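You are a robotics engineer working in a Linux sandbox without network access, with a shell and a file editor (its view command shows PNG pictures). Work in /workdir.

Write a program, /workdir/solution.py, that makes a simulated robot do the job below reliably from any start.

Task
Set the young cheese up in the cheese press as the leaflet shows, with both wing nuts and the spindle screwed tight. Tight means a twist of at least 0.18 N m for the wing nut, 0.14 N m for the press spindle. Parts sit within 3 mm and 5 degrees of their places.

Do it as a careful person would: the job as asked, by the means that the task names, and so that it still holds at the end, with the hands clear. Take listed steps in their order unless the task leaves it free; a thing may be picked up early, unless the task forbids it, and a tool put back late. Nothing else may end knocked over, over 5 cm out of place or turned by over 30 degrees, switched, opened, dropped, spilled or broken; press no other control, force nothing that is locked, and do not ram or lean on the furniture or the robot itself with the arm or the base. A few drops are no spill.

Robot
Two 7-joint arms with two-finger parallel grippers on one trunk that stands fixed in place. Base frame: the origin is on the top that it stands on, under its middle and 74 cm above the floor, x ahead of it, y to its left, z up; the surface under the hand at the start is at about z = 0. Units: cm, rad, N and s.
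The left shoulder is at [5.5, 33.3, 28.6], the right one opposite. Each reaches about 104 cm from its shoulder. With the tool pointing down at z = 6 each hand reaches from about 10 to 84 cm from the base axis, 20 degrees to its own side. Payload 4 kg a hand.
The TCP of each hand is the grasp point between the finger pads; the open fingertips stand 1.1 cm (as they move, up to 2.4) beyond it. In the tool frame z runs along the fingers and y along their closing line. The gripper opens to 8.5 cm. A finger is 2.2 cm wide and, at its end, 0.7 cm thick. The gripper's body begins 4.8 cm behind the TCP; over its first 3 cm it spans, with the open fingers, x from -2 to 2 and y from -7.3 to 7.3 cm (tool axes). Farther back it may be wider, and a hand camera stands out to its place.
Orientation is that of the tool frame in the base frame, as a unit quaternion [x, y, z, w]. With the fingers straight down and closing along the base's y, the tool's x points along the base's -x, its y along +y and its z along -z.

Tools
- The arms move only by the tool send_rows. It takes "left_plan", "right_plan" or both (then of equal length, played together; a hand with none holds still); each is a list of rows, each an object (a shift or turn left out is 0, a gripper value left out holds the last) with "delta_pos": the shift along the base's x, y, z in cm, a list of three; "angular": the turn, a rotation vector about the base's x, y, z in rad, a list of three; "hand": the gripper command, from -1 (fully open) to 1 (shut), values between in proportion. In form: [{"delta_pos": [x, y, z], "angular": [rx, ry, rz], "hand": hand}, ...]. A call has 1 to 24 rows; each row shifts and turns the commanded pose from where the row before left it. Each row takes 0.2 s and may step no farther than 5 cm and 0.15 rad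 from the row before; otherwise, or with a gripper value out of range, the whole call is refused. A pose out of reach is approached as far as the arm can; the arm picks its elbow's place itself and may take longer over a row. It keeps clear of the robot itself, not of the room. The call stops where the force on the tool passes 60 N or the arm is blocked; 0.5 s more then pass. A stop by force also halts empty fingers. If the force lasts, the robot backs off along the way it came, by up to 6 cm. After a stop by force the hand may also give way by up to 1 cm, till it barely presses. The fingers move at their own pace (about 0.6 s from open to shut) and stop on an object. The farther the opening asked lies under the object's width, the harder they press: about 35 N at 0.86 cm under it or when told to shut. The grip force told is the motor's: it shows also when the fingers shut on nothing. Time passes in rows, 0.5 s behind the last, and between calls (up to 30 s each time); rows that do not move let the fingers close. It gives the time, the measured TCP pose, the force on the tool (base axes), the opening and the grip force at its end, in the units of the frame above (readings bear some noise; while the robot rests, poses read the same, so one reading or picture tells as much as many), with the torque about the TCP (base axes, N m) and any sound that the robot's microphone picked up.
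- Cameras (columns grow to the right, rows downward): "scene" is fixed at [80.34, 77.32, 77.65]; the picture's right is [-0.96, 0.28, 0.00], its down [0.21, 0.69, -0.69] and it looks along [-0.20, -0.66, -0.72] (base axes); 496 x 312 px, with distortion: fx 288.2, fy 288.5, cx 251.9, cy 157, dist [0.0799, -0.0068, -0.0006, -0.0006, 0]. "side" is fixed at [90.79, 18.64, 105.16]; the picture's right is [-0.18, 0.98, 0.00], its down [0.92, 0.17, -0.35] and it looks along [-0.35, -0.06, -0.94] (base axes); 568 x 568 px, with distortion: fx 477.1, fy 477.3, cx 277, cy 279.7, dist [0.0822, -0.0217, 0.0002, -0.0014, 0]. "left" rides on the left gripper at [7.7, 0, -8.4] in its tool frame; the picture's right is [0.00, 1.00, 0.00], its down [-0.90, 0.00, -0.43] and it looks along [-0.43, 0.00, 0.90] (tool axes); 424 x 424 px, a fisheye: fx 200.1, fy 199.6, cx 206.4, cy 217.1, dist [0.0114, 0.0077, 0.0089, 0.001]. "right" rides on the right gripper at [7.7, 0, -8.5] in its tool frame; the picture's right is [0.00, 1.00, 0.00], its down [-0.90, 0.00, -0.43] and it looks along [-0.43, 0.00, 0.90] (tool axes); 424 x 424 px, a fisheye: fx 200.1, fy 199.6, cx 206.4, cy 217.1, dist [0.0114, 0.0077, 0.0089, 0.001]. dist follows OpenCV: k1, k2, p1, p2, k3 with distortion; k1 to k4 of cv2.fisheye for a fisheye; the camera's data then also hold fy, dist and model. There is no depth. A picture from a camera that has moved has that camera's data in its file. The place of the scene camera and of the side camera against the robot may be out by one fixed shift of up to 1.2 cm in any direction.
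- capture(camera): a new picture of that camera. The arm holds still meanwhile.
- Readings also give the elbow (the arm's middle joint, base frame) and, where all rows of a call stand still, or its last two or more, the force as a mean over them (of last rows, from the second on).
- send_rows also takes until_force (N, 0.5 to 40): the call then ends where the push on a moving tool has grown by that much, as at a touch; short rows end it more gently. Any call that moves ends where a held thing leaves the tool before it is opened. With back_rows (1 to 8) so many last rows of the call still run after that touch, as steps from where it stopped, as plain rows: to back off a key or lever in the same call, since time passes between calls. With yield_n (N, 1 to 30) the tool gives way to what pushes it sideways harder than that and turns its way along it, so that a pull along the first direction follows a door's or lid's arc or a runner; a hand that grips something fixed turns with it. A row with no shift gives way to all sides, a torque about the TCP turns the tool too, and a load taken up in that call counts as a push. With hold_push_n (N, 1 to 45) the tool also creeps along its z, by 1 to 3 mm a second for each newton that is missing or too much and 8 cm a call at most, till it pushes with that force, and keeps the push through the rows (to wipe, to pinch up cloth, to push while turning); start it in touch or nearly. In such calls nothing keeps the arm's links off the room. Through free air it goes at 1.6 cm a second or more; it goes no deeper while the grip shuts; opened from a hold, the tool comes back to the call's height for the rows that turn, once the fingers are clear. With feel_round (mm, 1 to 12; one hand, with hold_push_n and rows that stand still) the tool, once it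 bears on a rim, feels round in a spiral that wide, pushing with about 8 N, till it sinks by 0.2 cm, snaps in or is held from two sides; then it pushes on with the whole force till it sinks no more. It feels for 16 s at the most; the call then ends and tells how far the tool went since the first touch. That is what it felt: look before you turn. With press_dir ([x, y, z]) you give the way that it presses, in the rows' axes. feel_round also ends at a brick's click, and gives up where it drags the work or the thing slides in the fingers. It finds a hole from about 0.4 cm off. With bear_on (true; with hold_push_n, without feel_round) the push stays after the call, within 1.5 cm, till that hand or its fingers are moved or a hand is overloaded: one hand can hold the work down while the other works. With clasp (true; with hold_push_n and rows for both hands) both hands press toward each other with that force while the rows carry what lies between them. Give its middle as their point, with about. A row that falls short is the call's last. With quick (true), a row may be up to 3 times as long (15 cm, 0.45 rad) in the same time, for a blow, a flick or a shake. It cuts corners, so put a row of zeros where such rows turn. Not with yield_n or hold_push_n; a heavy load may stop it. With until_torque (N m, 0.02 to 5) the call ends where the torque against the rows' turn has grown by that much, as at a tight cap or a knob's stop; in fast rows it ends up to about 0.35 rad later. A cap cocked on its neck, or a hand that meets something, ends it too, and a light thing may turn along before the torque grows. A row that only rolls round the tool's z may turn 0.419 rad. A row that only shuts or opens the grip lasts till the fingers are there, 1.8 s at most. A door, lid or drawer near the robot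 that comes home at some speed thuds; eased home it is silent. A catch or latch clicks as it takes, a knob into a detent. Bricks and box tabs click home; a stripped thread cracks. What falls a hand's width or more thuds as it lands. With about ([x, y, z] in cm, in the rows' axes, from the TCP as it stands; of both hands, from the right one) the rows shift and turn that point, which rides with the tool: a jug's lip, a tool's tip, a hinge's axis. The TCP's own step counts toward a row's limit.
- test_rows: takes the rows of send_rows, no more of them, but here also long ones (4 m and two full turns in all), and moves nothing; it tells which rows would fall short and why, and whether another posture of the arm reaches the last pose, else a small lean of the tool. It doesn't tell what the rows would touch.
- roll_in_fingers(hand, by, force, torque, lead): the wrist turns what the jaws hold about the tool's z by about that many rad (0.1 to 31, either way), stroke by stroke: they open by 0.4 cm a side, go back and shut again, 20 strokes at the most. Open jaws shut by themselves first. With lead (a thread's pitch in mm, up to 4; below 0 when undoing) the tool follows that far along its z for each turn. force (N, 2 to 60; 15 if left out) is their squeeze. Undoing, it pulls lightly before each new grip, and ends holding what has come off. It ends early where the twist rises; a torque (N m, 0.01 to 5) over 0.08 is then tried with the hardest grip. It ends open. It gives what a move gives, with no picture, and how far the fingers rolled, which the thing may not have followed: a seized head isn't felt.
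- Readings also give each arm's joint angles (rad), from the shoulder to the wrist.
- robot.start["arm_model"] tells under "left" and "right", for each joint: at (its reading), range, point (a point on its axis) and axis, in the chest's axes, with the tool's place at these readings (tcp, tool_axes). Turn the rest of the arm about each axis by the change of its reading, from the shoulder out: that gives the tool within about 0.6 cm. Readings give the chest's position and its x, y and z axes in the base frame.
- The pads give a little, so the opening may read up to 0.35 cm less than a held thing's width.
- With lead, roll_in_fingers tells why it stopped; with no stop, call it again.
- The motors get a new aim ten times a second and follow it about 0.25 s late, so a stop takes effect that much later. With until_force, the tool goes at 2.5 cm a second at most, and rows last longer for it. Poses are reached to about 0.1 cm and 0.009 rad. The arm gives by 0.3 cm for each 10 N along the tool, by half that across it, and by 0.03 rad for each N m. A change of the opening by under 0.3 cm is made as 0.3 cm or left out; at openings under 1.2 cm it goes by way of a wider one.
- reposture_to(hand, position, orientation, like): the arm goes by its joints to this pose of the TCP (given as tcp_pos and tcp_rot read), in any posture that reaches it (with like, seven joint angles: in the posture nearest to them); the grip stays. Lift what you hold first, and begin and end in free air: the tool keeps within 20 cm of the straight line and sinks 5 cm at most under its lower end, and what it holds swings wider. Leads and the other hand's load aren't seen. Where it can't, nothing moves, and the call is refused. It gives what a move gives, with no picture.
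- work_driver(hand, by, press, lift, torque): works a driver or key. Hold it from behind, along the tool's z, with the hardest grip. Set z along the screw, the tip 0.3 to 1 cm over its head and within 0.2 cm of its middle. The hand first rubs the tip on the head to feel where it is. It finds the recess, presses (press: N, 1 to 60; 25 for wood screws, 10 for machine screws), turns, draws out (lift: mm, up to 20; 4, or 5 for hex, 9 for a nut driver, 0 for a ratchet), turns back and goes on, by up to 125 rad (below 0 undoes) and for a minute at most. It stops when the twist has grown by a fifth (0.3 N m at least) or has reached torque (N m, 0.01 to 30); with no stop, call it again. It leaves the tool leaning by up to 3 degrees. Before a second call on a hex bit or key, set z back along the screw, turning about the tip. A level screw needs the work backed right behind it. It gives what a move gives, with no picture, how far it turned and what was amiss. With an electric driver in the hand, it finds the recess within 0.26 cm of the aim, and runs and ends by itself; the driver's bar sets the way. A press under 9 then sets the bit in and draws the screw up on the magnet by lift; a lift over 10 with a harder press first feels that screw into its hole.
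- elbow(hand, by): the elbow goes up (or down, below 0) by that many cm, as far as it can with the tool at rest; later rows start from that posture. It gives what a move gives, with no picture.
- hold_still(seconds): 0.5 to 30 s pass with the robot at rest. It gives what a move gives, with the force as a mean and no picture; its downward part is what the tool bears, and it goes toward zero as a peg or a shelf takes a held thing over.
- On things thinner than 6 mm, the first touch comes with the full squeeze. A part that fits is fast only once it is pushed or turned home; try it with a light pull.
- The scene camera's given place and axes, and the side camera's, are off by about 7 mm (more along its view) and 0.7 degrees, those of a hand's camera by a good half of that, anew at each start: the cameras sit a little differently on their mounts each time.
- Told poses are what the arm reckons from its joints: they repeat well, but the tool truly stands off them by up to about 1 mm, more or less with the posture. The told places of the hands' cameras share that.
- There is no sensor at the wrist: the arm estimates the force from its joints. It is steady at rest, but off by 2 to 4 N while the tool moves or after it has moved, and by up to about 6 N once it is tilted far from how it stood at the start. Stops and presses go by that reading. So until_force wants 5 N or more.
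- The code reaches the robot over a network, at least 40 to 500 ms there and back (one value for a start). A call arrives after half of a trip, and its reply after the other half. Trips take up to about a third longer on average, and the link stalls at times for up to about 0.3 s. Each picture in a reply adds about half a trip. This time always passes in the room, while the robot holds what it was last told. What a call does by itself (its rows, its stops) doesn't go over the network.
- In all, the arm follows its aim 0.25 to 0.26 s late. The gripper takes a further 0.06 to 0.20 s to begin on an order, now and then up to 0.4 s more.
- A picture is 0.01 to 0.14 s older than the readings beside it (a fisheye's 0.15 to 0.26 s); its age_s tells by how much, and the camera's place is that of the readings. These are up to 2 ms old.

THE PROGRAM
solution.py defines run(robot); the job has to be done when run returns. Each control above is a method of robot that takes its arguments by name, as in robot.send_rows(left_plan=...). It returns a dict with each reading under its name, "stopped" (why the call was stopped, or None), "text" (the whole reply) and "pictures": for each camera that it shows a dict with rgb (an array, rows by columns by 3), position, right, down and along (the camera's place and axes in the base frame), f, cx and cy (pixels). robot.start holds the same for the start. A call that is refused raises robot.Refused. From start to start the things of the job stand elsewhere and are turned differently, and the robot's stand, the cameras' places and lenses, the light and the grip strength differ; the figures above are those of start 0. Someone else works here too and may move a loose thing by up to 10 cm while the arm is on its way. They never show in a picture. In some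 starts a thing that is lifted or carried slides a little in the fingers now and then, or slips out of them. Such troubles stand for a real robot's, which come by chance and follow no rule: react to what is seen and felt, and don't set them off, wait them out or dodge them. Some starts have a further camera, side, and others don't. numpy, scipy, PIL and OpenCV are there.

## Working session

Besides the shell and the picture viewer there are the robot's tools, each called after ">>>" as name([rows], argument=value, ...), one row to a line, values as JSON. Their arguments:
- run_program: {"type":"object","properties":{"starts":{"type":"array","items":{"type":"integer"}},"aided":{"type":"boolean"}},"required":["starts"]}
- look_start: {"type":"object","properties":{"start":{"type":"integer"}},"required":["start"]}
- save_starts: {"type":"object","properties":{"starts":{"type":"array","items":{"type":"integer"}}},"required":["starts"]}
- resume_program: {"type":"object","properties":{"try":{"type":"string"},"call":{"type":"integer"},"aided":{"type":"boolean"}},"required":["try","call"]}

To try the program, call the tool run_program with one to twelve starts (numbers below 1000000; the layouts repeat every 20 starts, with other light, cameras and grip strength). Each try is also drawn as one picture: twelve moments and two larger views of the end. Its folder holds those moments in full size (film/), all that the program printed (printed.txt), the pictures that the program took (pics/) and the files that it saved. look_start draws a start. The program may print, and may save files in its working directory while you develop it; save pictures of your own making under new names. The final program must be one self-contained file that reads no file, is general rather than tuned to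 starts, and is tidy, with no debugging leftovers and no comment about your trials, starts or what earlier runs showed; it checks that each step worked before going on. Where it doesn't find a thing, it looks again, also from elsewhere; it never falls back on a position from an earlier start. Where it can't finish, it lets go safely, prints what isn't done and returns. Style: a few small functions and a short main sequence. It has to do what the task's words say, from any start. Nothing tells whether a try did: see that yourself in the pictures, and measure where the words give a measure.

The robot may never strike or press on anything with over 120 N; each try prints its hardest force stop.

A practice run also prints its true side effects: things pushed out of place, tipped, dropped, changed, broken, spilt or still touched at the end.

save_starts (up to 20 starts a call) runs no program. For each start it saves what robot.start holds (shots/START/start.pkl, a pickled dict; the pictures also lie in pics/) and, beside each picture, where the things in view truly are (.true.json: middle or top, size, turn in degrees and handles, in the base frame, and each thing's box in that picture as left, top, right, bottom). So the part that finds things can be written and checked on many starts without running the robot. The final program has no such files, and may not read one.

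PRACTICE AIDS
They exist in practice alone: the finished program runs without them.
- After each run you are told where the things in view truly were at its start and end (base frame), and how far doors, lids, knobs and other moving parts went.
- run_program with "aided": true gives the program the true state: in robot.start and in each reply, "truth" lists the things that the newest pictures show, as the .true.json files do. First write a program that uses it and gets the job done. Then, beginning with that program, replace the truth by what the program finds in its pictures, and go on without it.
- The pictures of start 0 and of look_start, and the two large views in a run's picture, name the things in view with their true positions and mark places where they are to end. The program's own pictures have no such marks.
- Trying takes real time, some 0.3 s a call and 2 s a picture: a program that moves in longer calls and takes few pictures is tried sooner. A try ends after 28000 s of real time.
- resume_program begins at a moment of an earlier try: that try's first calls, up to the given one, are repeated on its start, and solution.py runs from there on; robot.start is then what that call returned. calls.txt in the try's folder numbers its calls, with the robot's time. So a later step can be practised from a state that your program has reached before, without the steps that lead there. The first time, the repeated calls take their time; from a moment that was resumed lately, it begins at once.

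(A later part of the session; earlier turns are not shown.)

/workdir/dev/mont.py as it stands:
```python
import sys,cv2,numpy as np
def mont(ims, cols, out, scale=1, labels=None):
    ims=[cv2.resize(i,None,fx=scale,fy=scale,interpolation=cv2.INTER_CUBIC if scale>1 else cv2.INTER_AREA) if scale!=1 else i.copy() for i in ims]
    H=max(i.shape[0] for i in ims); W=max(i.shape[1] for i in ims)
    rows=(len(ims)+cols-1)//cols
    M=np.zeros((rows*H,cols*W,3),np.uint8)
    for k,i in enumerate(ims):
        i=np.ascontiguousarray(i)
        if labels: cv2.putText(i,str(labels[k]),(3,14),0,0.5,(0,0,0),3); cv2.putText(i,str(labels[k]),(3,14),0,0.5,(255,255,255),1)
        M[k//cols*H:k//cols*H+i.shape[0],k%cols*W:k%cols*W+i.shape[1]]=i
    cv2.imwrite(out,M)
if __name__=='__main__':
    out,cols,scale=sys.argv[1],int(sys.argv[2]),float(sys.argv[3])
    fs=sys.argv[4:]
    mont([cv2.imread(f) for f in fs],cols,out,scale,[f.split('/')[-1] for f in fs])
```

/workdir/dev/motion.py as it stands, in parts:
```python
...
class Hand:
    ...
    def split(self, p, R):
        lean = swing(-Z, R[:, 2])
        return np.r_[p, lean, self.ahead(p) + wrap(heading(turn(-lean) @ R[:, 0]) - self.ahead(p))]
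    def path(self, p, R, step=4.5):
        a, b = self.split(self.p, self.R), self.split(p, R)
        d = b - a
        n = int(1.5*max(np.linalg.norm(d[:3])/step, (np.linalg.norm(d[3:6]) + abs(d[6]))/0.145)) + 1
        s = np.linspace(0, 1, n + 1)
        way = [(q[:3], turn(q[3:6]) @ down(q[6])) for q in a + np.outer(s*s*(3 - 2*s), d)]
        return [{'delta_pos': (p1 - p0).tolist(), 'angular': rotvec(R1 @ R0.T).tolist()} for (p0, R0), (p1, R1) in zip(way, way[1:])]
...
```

>>> run_program(starts=[20,21,22,23,24,25,27,30,31,37], aided=true)

```text
start 20: the program ran to its end; ended at 168 s after 85 calls; force stops 0; side effects: none; picture: runs/012_start20/film.png
truly, at the start (base frame, cm): cheese press middle [44.3, 12.9, 7.5], turned -97.0 degrees; draining disc middle [60.3, -13.8, 2.0], turned 86.0 degrees; cheese mould middle [69.7, -11.5, 3.3], turned -109.0 degrees; young cheese middle [48.6, -9.5, 3.0], turned -32.0 degrees; wooden follower middle [40.5, -23.0, 2.8], turned 67.0 degrees; crossbar middle [61.4, 37.6, 1.6], turned -86.0 degrees; press spindle middle [47.5, 46.1, 3.3], turned -72.0 degrees; wing nut middle [52.9, 29.5, 1.9], turned 43.0 degrees; wing nut middle [58.3, 52.0, 1.9], turned -108.0 degrees; mould parts board middle [52.4, -19.3, 0.8], turned 86.0 degrees; spindle parts board middle [52.1, 39.6, 1.9], turned 87.0 degrees; cheese press leaflet middle [24.8, 7.6, 13.3], turned 92.0 degrees
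truly, at the end (base frame, cm): cheese press middle [44.3, 12.9, 7.5], turned -97.0 degrees; draining disc middle [60.3, -13.8, 2.0], turned 86.0 degrees; cheese mould middle [69.7, -11.5, 3.3], turned -109.0 degrees; young cheese middle [48.6, -9.5, 3.0], turned -32.0 degrees; wooden follower middle [40.5, -23.0, 2.8], turned 67.0 degrees; crossbar middle [61.4, 37.6, 1.6], turned -86.0 degrees; press spindle middle [47.5, 46.1, 3.3], turned -72.0 degrees; wing nut middle [52.9, 29.5, 1.9], turned 43.0 degrees; wing nut middle [58.3, 52.0, 1.9], turned -108.0 degrees; spindle parts board middle [52.1, 39.6, 1.9], turned 87.0 degrees; mould parts board middle [52.4, -19.3, 0.8], turned 86.0 degrees; cheese press leaflet middle [24.8, 7.6, 13.3], turned 92.0 degrees; kitchen door lever middle [22.9, -69.4, 28.1], turned to -0.0 degrees (shut 0.0, open 40.0)
truly, parts that move: kitchen door lever turns from 0 (shut) to 40 (open) degrees: -0 at the start, -0 to -0 on the way, -0 at the end

start 21: the program ran to its end; ended at 126 s after 85 calls; force stops 0; side effects: none; picture: runs/012_start21/film.png
truly, at the start (base frame, cm): cheese press middle [44.2, 12.2, 7.5], turned 16.0 degrees; draining disc middle [55.0, -9.3, 2.0], turned 98.0 degrees; cheese mould middle [59.3, -16.9, 3.6], turned -80.0 degrees; young cheese middle [43.4, -18.7, 3.0], turned 17.0 degrees; wooden follower middle [50.0, -27.2, 2.8], turned -166.0 degrees; crossbar middle [59.6, 43.0, 1.6], turned 70.0 degrees; press spindle middle [44.1, 46.4, 3.3], turned 14.0 degrees; wing nut middle [44.0, 28.4, 1.9], turned -123.0 degrees; wing nut middle [49.9, 52.4, 1.1], turned 29.0 degrees; spindle parts board middle [49.0, 38.5, 1.9], turned 90.0 degrees; cheese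 press leaflet middle [20.0, 2.7, 13.3], turned 89.0 degrees; mould parts board middle [48.3, -16.2, 0.8], turned 98.0 degrees
truly, at the end (base frame, cm): cheese press middle [44.2, 12.2, 7.5], turned 16.0 degrees; draining disc middle [55.0, -9.3, 2.0], turned 98.0 degrees; cheese mould middle [59.3, -16.9, 3.6], turned -80.0 degrees; young cheese middle [43.4, -18.7, 3.0], turned 17.0 degrees; wooden follower middle [50.0, -27.2, 2.8], turned -166.0 degrees; crossbar middle [59.6, 43.0, 1.6], turned 70.0 degrees; press spindle middle [44.1, 46.4, 3.3], turned 14.0 degrees; wing nut middle [44.0, 28.4, 1.9], turned -123.0 degrees; wing nut middle [49.9, 52.4, 1.1], turned 29.0 degrees; spindle parts board middle [49.0, 38.5, 1.9], turned 90.0 degrees; mould parts board middle [48.3, -16.2, 0.8], turned 98.0 degrees; cheese press leaflet middle [20.0, 2.7, 13.3], turned 89.0 degrees
truly, parts that move: kitchen door lever turns from 0 (shut) to 40 (open) degrees: -0 at the start, -0 to -0 on the way, -0 at the end

start 22: the program ran to its end; ended at 129 s after 84 calls; force stops 0; side effects: none; picture: runs/012_start22/film.png
truly, at the start (base frame, cm): cheese press middle [44.0, -1.6, 7.5], turned 82.0 degrees; draining disc middle [59.5, -27.7, 2.0], turned 94.0 degrees; cheese mould middle [65.1, -45.9, 3.6], turned -11.0 degrees; young cheese middle [45.5, -31.9, 3.0], turned 143.0 degrees; wooden follower middle [54.9, -38.7, 2.8], turned -8.0 degrees; crossbar middle [63.6, 32.5, 1.6], turned -126.0 degrees; press spindle middle [47.2, 31.7, 3.3], turned 52.0 degrees; wing nut middle [45.9, 14.7, 1.9], turned -154.0 degrees; wing nut middle [48.8, 39.6, 0.8], turned 22.0 degrees; mould parts board middle [52.5, -34.2,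 0.8], turned 94.0 degrees; spindle parts board middle [54.0, 23.5, 1.9], turned 90.0 degrees; cheese press leaflet middle [25.0, -6.0, 13.3], turned 90.0 degrees
truly, at the end (base frame, cm): cheese press middle [44.0, -1.6, 7.5], turned 82.0 degrees; draining disc middle [59.5, -27.7, 2.0], turned 94.0 degrees; cheese mould middle [65.1, -45.9, 3.6], turned -11.0 degrees; young cheese middle [45.5, -31.9, 3.0], turned 143.0 degrees; wooden follower middle [54.9, -38.7, 2.8], turned -8.0 degrees; crossbar middle [63.6, 32.5, 1.6], turned -126.0 degrees; press spindle middle [47.2, 31.7, 3.3], turned 52.0 degrees; wing nut middle [45.9, 14.7, 1.9], turned -154.0 degrees; wing nut middle [48.8, 39.6, 0.8], turned 22.0 degrees; mould parts board middle [52.5, -34.2, 0.8], turned 94.0 degrees; spindle parts board middle [54.0, 23.5, 1.9], turned 90.0 degrees; cheese press leaflet middle [25.0, -6.0, 13.3], turned 90.0 degrees

start 23: the program ran to its end; ended at 123 s after 84 calls; force stops 0; side effects: none; picture: runs/012_start23/film.png
truly, at the start (base frame, cm): cheese press middle [49.7, -3.6, 7.5], turned -46.0 degrees; draining disc middle [61.5, -29.5, 2.0], turned 90.0 degrees; cheese mould middle [66.5, -43.8, 3.6], turned 168.0 degrees; young cheese middle [48.2, -20.4, 2.6], turned -107.0 degrees; wooden follower middle [41.8, -41.7, 2.8], turned -18.0 degrees; crossbar middle [64.9, 33.1, 1.6], turned -109.0 degrees; press spindle middle [45.9, 24.3, 4.7], turned 93.0 degrees; wing nut middle [51.2, 17.2, 1.9], turned 12.0 degrees; wing nut middle [52.0, 25.9, 1.9], turned -120.0 degrees; spindle parts board middle [54.4, 24.8, 1.9], turned 93.0 degrees; cheese press leaflet middle [27.0, -10.1, 13.3], turned 89.0 degrees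; mould parts board middle [54.0, -35.5, 0.8], turned 90.0 degrees
truly, at the end (base frame, cm): cheese press middle [49.7, -3.6, 7.5], turned -46.0 degrees; draining disc middle [61.5, -29.5, 2.0], turned 90.0 degrees; cheese mould middle [66.5, -43.8, 3.6], turned 168.0 degrees; young cheese middle [48.2, -20.4, 2.6], turned -107.0 degrees; wooden follower middle [41.8, -41.7, 2.8], turned -18.0 degrees; crossbar middle [64.9, 33.1, 1.6], turned -109.0 degrees; press spindle middle [45.9, 24.3, 4.7], turned 93.0 degrees; wing nut middle [51.2, 17.2, 1.9], turned 12.0 degrees; wing nut middle [52.0, 25.9, 1.9], turned -120.0 degrees; mould parts board middle [54.0, -35.5, 0.8], turned 90.0 degrees; spindle parts board middle [54.4, 24.8, 1.9], turned 93.0 degrees; cheese press leaflet middle [27.0, -10.1, 13.3], turned 89.0 degrees

start 24: the program ran to its end; ended at 142 s after 84 calls; force stops 0; side effects: none; picture: runs/012_start24/film.png
truly, at the start (base frame, cm): cheese press middle [39.2, -2.7, 7.5], turned 92.0 degrees; draining disc middle [56.1, -27.1, 2.0], turned 87.0 degrees; cheese mould middle [60.4, -35.4, 3.6], turned -88.0 degrees; young cheese middle [51.3, -18.8, 2.8], turned -110.0 degrees; wooden follower middle [35.6, -20.3, 2.8], turned -154.0 degrees; crossbar middle [50.2, 34.5, 1.6], turned -179.0 degrees; press spindle middle [40.5, 28.5, 4.7], turned 90.0 degrees; wing nut middle [47.5, 13.0, 0.8], turned 26.0 degrees; wing nut middle [52.2, 44.3, 0.8], turned 179.0 degrees; spindle parts board middle [49.0, 28.5, 1.9], turned 90.0 degrees; mould parts board middle [48.2, -32.7, 0.8], turned 87.0 degrees; cheese press leaflet middle [19.7, 1.2, 13.3], turned 91.0 degrees
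truly, at the end (base frame, cm): cheese press middle [39.2, -2.7, 7.5], turned 92.0 degrees; draining disc middle [56.1, -27.1, 2.0], turned 87.0 degrees; cheese mould middle [60.4, -35.4, 3.6], turned -88.0 degrees; young cheese middle [51.3, -18.8, 2.8], turned -110.0 degrees; wooden follower middle [35.6, -20.3, 2.8], turned -154.0 degrees; crossbar middle [50.2, 34.5, 1.6], turned -179.0 degrees; press spindle middle [40.5, 28.5, 4.7], turned 90.0 degrees; wing nut middle [47.5, 13.0, 0.8], turned 26.0 degrees; wing nut middle [52.2, 44.3, 0.8], turned 179.0 degrees; mould parts board middle [48.2, -32.7, 0.8], turned 87.0 degrees; spindle parts board middle [49.0, 28.5, 1.9], turned 90.0 degrees

start 25: the program ran to its end; ended at 124 s after 84 calls; force stops 0; side effects: none; picture: runs/012_start25/film.png
truly, at the start (base frame, cm): cheese press middle [44.4, 1.2, 7.5], turned 167.0 degrees; draining disc middle [56.3, -18.1, 2.0], turned 88.0 degrees; cheese mould middle [62.4, -36.7, 3.3], turned -66.0 degrees; young cheese middle [46.2, -15.0, 3.0], turned -36.0 degrees; wooden follower middle [56.0, -26.4, 2.8], turned 61.0 degrees; crossbar middle [55.6, 47.2, 1.6], turned 101.0 degrees; press spindle middle [41.3, 38.4, 3.3], turned 167.0 degrees; wing nut middle [49.2, 18.3, 1.1], turned 2.0 degrees; wing nut middle [50.1, 43.0, 1.9], turned 98.0 degrees; spindle parts board middle [48.9, 34.4, 1.9], turned 91.0 degrees; mould parts board middle [48.6, -23.9, 0.8], turned 88.0 degrees; cheese press leaflet middle [19.7, -0.8, 13.3], turned 93.0 degrees
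truly, at the end (base frame, cm): cheese press middle [44.4, 1.2, 7.5], turned 167.0 degrees; draining disc middle [56.3, -18.1, 2.0], turned 88.0 degrees; cheese mould middle [62.4, -36.7, 3.3], turned -66.0 degrees; young cheese middle [46.2, -15.0, 3.0], turned -36.0 degrees; wooden follower middle [56.0, -26.4, 2.8], turned 61.0 degrees; crossbar middle [55.6, 47.2, 1.6], turned 101.0 degrees; press spindle middle [41.3, 38.4, 3.3], turned 167.0 degrees; wing nut middle [49.2, 18.3, 1.1], turned 2.0 degrees; wing nut middle [50.1, 43.0, 1.9], turned 98.0 degrees; spindle parts board middle [48.9, 34.4, 1.9], turned 91.0 degrees; mould parts board middle [48.6, -23.9, 0.8], turned 88.0 degrees
truly, parts that move: kitchen door lever turns from 0 (shut) to 40 (open) degrees: -0 at the start, -0 to -0 on the way, -0 at the end

start 27: the program ran to its end; ended at 130 s after 84 calls; force stops 0; side effects: none; picture: runs/012_start27/film.png
truly, at the start (base frame, cm): cheese press middle [45.5, 1.7, 7.5], turned 146.0 degrees; draining disc middle [56.5, -24.5, 2.0], turned 90.0 degrees; cheese mould middle [32.6, -36.0, 3.3], turned -111.0 degrees; young cheese middle [45.9, -15.0, 2.5], turned 1.0 degrees; wooden follower middle [34.2, -16.7, 2.6], turned -12.0 degrees; crossbar middle [48.5, 41.3, 1.6], turned 175.0 degrees; press spindle middle [47.8, 35.5, 3.3], turned 86.0 degrees; wing nut middle [50.6, 16.4, 1.9], turned 47.0 degrees; wing nut middle [58.9, 35.4, 1.9], turned -162.0 degrees; mould parts board middle [49.0, -30.5, 0.8], turned 90.0 degrees; cheese press leaflet middle [19.9, 6.2, 13.3], turned 90.0 degrees; spindle parts board middle [51.8, 29.3, 1.9], turned 84.0 degrees
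truly, at the end (base frame, cm): cheese press middle [45.5, 1.7, 7.5], turned 146.0 degrees; draining disc middle [56.5, -24.5, 2.0], turned 90.0 degrees; cheese mould middle [28.6, -39.1, 2.8], turned -111.0 degrees; young cheese middle [45.9, -15.0, 2.5], turned 1.0 degrees; wooden follower middle [34.2, -16.7, 2.6], turned -12.0 degrees; crossbar middle [48.5, 41.3, 1.6], turned 175.0 degrees; press spindle middle [47.8, 35.5, 3.3], turned 86.0 degrees; wing nut middle [50.6, 16.4, 1.9], turned 47.0 degrees; wing nut middle [58.9, 35.4, 1.9], turned -162.0 degrees; mould parts board middle [49.0, -30.5, 0.8], turned 90.0 degrees; spindle parts board middle [51.8, 29.3, 1.9], turned 84.0 degrees; cheese press leaflet middle [19.9, 6.2, 13.3], turned 90.0 degrees

start 30: the program ran to its end; ended at 151 s after 84 calls; force stops 0; side effects: none; picture: runs/012_start30/film.png
truly, at the start (base frame, cm): cheese press middle [50.5, -3.1, 7.5], turned 15.0 degrees; draining disc middle [60.8, -25.8, 2.0], turned 87.0 degrees; cheese mould middle [49.2, -34.6, 3.6], turned -73.0 degrees; young cheese middle [44.3, -23.9, 3.0], turned -137.0 degrees; wooden follower middle [42.8, -42.4, 2.8], turned 72.0 degrees; crossbar middle [62.5, 30.5, 1.6], turned -69.0 degrees; press spindle middle [47.2, 38.6, 3.3], turned 87.0 degrees; wing nut middle [53.3, 10.4, 1.1], turned 107.0 degrees; wing nut middle [53.2, 42.7, 1.3], turned -123.0 degrees; spindle parts board middle [54.0, 28.5, 1.9], turned 90.0 degrees; cheese press leaflet middle [25.1, 8.2, 13.3], turned 85.0 degrees; mould parts board middle [52.9, -31.4, 0.8], turned 87.0 degrees
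truly, at the end (base frame, cm): cheese press middle [50.5, -3.1, 7.5], turned 15.0 degrees; draining disc middle [60.8, -25.8, 2.0], turned 87.0 degrees; cheese mould middle [49.2, -34.6, 3.6], turned -73.0 degrees; young cheese middle [44.3, -23.9, 3.0], turned -137.0 degrees; wooden follower middle [42.8, -42.4, 2.8], turned 72.0 degrees; crossbar middle [62.5, 30.5, 1.6], turned -69.0 degrees; press spindle middle [47.2, 38.6, 3.3], turned 87.0 degrees; wing nut middle [53.3, 10.4, 1.1], turned 107.0 degrees; wing nut middle [53.2, 42.7, 1.3], turned -123.0 degrees; mould parts board middle [52.9, -31.4, 0.8], turned 87.0 degrees; spindle parts board middle [54.0, 28.5, 1.9], turned 90.0 degrees; cheese press leaflet middle [25.1, 8.2, 13.3], turned 85.0 degrees
truly, parts that move: kitchen door lever turns from 0 (shut) to 40 (open) degrees: -0 at the start, -0 to -0 on the way, -0 at the end

start 31: the program ran to its end; ended at 143 s after 84 calls; force stops 0; side effects: none; picture: runs/012_start31/film.png
truly, at the start (base frame, cm): cheese press middle [45.7, 4.1, 7.5], turned 86.0 degrees; draining disc middle [56.5, -19.5, 2.0], turned 90.0 degrees; cheese mould middle [44.0, -39.8, 3.4], turned 69.0 degrees; young cheese middle [40.9, -11.3, 2.7], turned 135.0 degrees; wooden follower middle [38.0, -28.3, 2.8], turned -75.0 degrees; crossbar middle [58.1, 41.0, 1.6], turned 65.0 degrees; press spindle middle [36.6, 50.1, 3.9], turned 113.0 degrees; wing nut middle [53.8, 18.1, 1.1], turned 164.0 degrees; wing nut middle [45.9, 43.6, 1.9], turned 134.0 degrees; mould parts board middle [49.0, -25.5, 0.8], turned 90.0 degrees; spindle parts board middle [47.6, 33.9, 1.9], turned 91.0 degrees; cheese press leaflet middle [19.6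, 4.5, 13.3], turned 93.0 degrees
truly, at the end (base frame, cm): cheese press middle [45.7, 4.1, 7.5], turned 86.0 degrees; draining disc middle [56.5, -19.5, 2.0], turned 90.0 degrees; cheese mould middle [44.0, -39.8, 3.4], turned 69.0 degrees; young cheese middle [40.9, -11.3, 2.7], turned 135.0 degrees; wooden follower middle [38.0, -28.3, 2.8], turned -75.0 degrees; crossbar middle [58.1, 41.0, 1.6], turned 65.0 degrees; press spindle middle [36.6, 50.1, 3.9], turned 113.0 degrees; wing nut middle [53.8, 18.1, 1.1], turned 164.0 degrees; wing nut middle [45.9, 43.6, 1.9], turned 134.0 degrees; spindle parts board middle [47.6, 33.9, 1.9], turned 91.0 degrees; mould parts board middle [49.0, -25.5, 0.8], turned 90.0 degrees; cheese press leaflet middle [19.6, 4.5, 13.3], turned 93.0 degrees
truly, parts that move: kitchen door lever turns from 0 (shut) to 40 (open) degrees: -0 at the start, -0 to -0 on the way, -0 at the end

start 37: the program ran to its end; ended at 125 s after 84 calls; force stops 0; side effects: none; picture: runs/012_start37/film.png
truly, at the start (base frame, cm): cheese press middle [48.9, -3.5, 7.5], turned -62.0 degrees; draining disc middle [61.5, -24.5, 2.0], turned 90.0 degrees; cheese mould middle [67.4, -44.6, 3.3], turned 9.0 degrees; young cheese middle [50.9, -22.0, 3.0], turned 48.0 degrees; wooden follower middle [40.5, -38.4, 2.8], turned -21.0 degrees; crossbar middle [62.3, 41.1, 1.6], turned 76.0 degrees; press spindle middle [45.2, 35.2, 3.3], turned -92.0 degrees; wing nut middle [49.3, 10.6, 1.1], turned -6.0 degrees; wing nut middle [46.3, 44.1, 0.8], turned 14.0 degrees; mould parts board middle [54.0, -30.5, 0.8], turned 90.0 degrees; cheese press leaflet middle [24.8, -1.5, 13.3], turned 83.0 degrees; spindle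 parts board middle [54.0, 28.5, 1.9], turned 90.0 degrees
truly, at the end (base frame, cm): cheese press middle [48.9, -3.5, 7.5], turned -62.0 degrees; draining disc middle [61.5, -24.5, 2.0], turned 90.0 degrees; cheese mould middle [67.4, -44.6, 3.3], turned 9.0 degrees; young cheese middle [50.9, -22.0, 3.0], turned 48.0 degrees; wooden follower middle [40.5, -38.4, 2.8], turned -21.0 degrees; crossbar middle [62.3, 41.1, 1.6], turned 76.0 degrees; press spindle middle [45.2, 35.2, 3.3], turned -92.0 degrees; wing nut middle [49.3, 10.6, 1.1], turned -6.0 degrees; wing nut middle [46.3, 44.1, 0.8], turned 14.0 degrees; mould parts board middle [54.0, -30.5, 0.8], turned 90.0 degrees; spindle parts board middle [54.0, 28.5, 1.9], turned 90.0 degrees; cheese press leaflet middle [24.8, -1.5, 13.3], turned 83.0 degrees
truly, parts that move: kitchen door lever turns from 0 (shut) to 40 (open) degrees: -0 at the start, -0 to -0 on the way, -0 at the end
```

```bash
cd /workdir
grep -h -E "short|STOP" runs/012_*/printed.txt | head; cat > dev/ds.py <<'EOF'
import pickle,glob
def load(pat='runs/012_start*'):
    return {d.split('/')[-1]:pickle.load(open(d+'/log.pkl','rb')) for d in sorted(glob.glob(pat))}
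EOF
python3 -c "
import sys; sys.path.insert(0,'dev')
from mont import *; from ds import *
D=load(); ims=[]
for k,d in D.items():
    s=[l for l in d['log'] if l['tag']=='survey']
    ims+=[s[0]['pic']['rgb'][:280,30:390,::-1],s[3]['pic']['rgb'][:280,30:390,::-1]]
mont(ims[0::2]+ims[1::2],5,'tmp/a.png',1.0)
"
```

```text
(no output)
```

View /workdir/tmp/a.png

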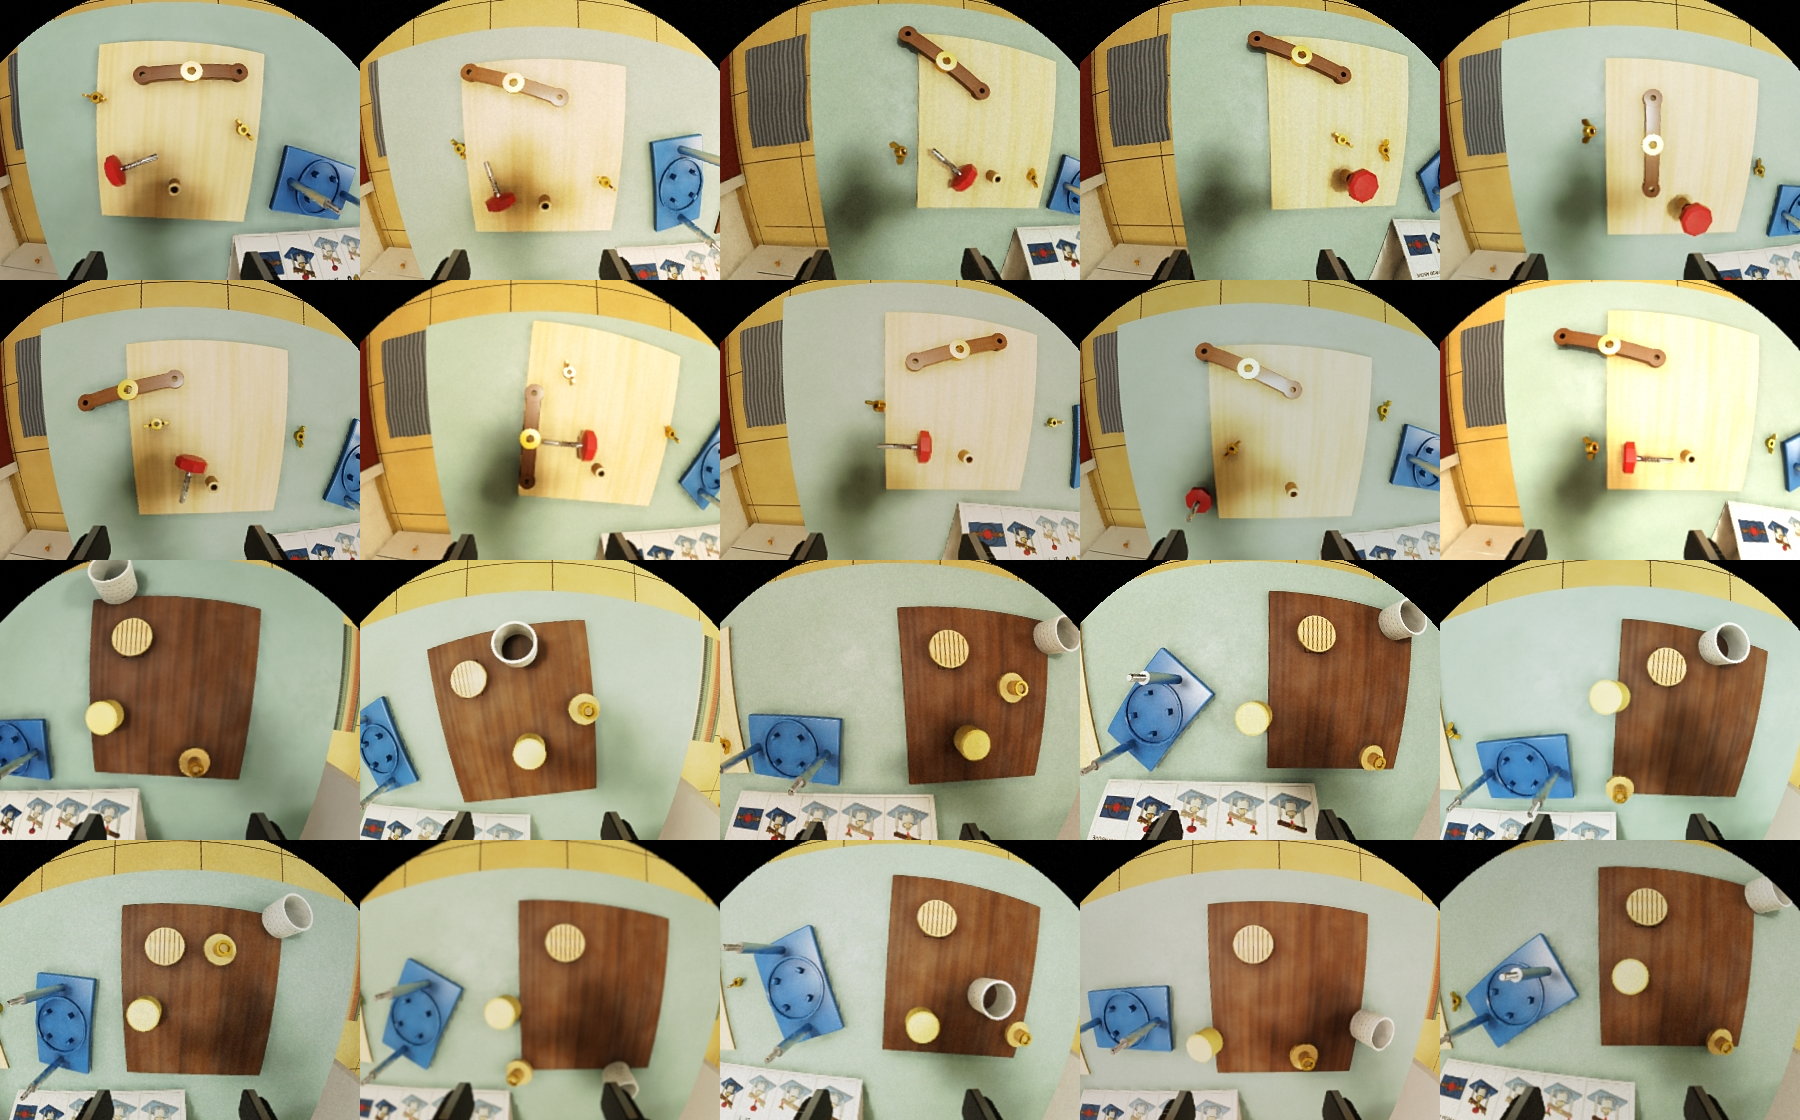

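```bash
cd /workdir && ls -la . dev runs && cat dev/motion.py
```

```text
.:
total 40
drwxr-xr-x  8 agent agent 4096 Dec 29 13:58 .
drwxr-xr-x 22 root  root  4096 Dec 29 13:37 ..
drwxr-xr-x  2 agent agent 4096 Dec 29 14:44 dev
drwxr-xr-x  2 agent agent 4096 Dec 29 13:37 pics
drwxr-xr-x 22 agent agent 4096 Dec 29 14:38 runs
drwxr-xr-x 22 agent agent 4096 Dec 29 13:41 shots
-rw-r--r--  1 agent agent 3810 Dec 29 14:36 solution.py
drwxr-xr-x  3 agent agent 4096 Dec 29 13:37 start0
drwxr-xr-x  2 agent agent 4096 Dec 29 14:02 tmp

dev:
total 84
drwxr-xr-x 2 agent agent 4096 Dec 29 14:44 .
drwxr-xr-x 8 agent agent 4096 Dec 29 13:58 ..
-rw-r--r-- 1 agent agent 3815 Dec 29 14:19 base.py
-rw-r--r-- 1 agent agent 2591 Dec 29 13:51 cam.py
-rw-r--r-- 1 agent agent  151 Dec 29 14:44 ds.py
-rw-r--r-- 1 agent agent 1188 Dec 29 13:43 e1.py
-rw-r--r-- 1 agent agent 2290 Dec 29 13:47 e2.py
-rw-r--r-- 1 agent agent 1199 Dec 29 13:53 e3.py
-rw-r--r-- 1 agent agent 1083 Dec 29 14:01 e4.py
-rw-r--r-- 1 agent agent 2026 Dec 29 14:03 e5.py
-rw-r--r-- 1 agent agent 1296 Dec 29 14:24 e6.py
-rw-r--r-- 1 agent agent  870 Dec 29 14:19 e7.py
-rw-r--r-- 1 agent agent 1362 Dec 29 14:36 e8.py
-rw-r--r-- 1 agent agent 6584 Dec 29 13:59 edge.py
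-rw-r--r-- 1 agent agent 4361 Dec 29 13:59 g1.py
-rw-r--r-- 1 agent agent 1006 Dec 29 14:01 g2.py
-rw-r--r-- 1 agent agent 1328 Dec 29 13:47 kin.py
-rw-r--r-- 1 agent agent  854 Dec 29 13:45 mont.py
-rw-r--r-- 1 agent agent 2448 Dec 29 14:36 motion.py

runs:
total 88
drwxr-xr-x 22 agent agent 4096 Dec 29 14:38 .
drwxr-xr-x  8 agent agent 4096 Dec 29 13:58 ..
drwxr-xr-x  3 agent agent 4096 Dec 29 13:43 002_start11
drwxr-xr-x  4 agent agent 4096 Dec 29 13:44 003_start0
drwxr-xr-x  4 agent agent 4096 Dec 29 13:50 004_start0
drwxr-xr-x  4 agent agent 4096 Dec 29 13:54 005_start0
drwxr-xr-x  4 agent agent 4096 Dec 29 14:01 006_start0
drwxr-xr-x  4 agent agent 4096 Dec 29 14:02 007_start0
drwxr-xr-x  4 agent agent 4096 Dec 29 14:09 008_start0
drwxr-xr-x  4 agent agent 4096 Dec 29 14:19 009_start0
drwxr-xr-x  4 agent agent 4096 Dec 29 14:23 010_start0
drwxr-xr-x  4 agent agent 4096 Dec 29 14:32 011_start0
drwxr-xr-x  4 agent agent 4096 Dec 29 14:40 012_start20
drwxr-xr-x  4 agent agent 4096 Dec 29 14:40 012_start21
drwxr-xr-x  4 agent agent 4096 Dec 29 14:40 012_start22
drwxr-xr-x  4 agent agent 4096 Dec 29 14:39 012_start23
drwxr-xr-x  4 agent agent 4096 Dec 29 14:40 012_start24
drwxr-xr-x  4 agent agent 4096 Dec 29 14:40 012_start25
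drwxr-xr-x  4 agent agent 4096 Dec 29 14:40 012_start27
drwxr-xr-x  4 agent agent 4096 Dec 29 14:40 012_start30
drwxr-xr-x  4 agent agent 4096 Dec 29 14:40 012_start31
drwxr-xr-x  4 agent agent 4096 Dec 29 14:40 012_start37
import numpy as np, cv2, pickle
from scipy.spatial.transform import Rotation
X, Y, Z = np.eye(3)
def turn(v): return cv2.Rodrigues(np.asarray(v, float))[0]
def rotvec(R): return Rotation.from_matrix(R).as_rotvec()
def unit(v): return v / (np.linalg.norm(v) + 1e-12)
def wrap(a, period=2*np.pi): return (a + period/2) % period - period/2
def heading(v): return np.arctan2(v[1], v[0])
def swing(a, b):
    return unit(np.cross(a, b)) * np.arctan2(np.linalg.norm(np.cross(a, b)), a @ b)
def down(yaw): return turn(yaw*Z) @ np.diag([1., -1, -1])
class Hand:
    def __init__(self, robot, side):
        self.robot, self.side = robot, side
        self.out = 1 if side == 'left' else -1
        self.note(robot.start)
    def note(self, reply):
        self.reply = reply
        self.p = np.array(reply[self.side + '_tcp_pos'])
        self.R = Rotation.from_quat(reply[self.side + '_tcp_rot']).as_matrix()
        self.width = reply[self.side + '_grip_width']
    def ahead(self, p): return heading(p - [6, 33*self.out, 0])
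    def send(self, rows, **options):
        for i in range(0, len(rows), 24):
            self.note(self.robot.send_rows(**{self.side + '_plan': rows[i:i+24]}, **options))
            if self.reply['stopped']: print('STOP', self.reply['stopped']); break
        return self.reply['stopped']
    def split(self, p, R):
        lean = swing(-Z, R[:, 2])
        return np.r_[p, lean, self.ahead(p) + wrap(heading(turn(-lean) @ R[:, 0]) - self.ahead(p))]
    def path(self, p, R, step=4.5):
        a, b = self.split(self.p, self.R), self.split(p, R)
        d = b - a
        n = int(1.5*max(np.linalg.norm(d[:3])/step, (np.linalg.norm(d[3:6]) + abs(d[6]))/0.145)) + 1
        s = np.linspace(0, 1, n + 1)
        way = [(q[:3], turn(q[3:6]) @ down(q[6])) for q in a + np.outer(s*s*(3 - 2*s), d)]
        return [{'delta_pos': (p1 - p0).tolist(), 'angular': rotvec(R1 @ R0.T).tolist()} for (p0, R0), (p1, R1) in zip(way, way[1:])]
    def move(self, p, R=None, step=4.5):
        p = np.asarray(p, float); R = self.R if R is None else R
        self.send(self.path(p, R, step) + [{}])
        e = np.linalg.norm(self.p - p)
        if e > 0.4: print('short', self.side, p.round(1), e.round(2))
    def home(self):
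        self.move([self.p[0], self.p[1], max(self.p[2], 30)])
        self.note(self.robot.reposture_to(hand=self.side, position=[46, 33*self.out, 30], orientation=[1, 0, 0, 0], like=[0, .25, 0, 1.6, 0, 1.29, 0]))
```

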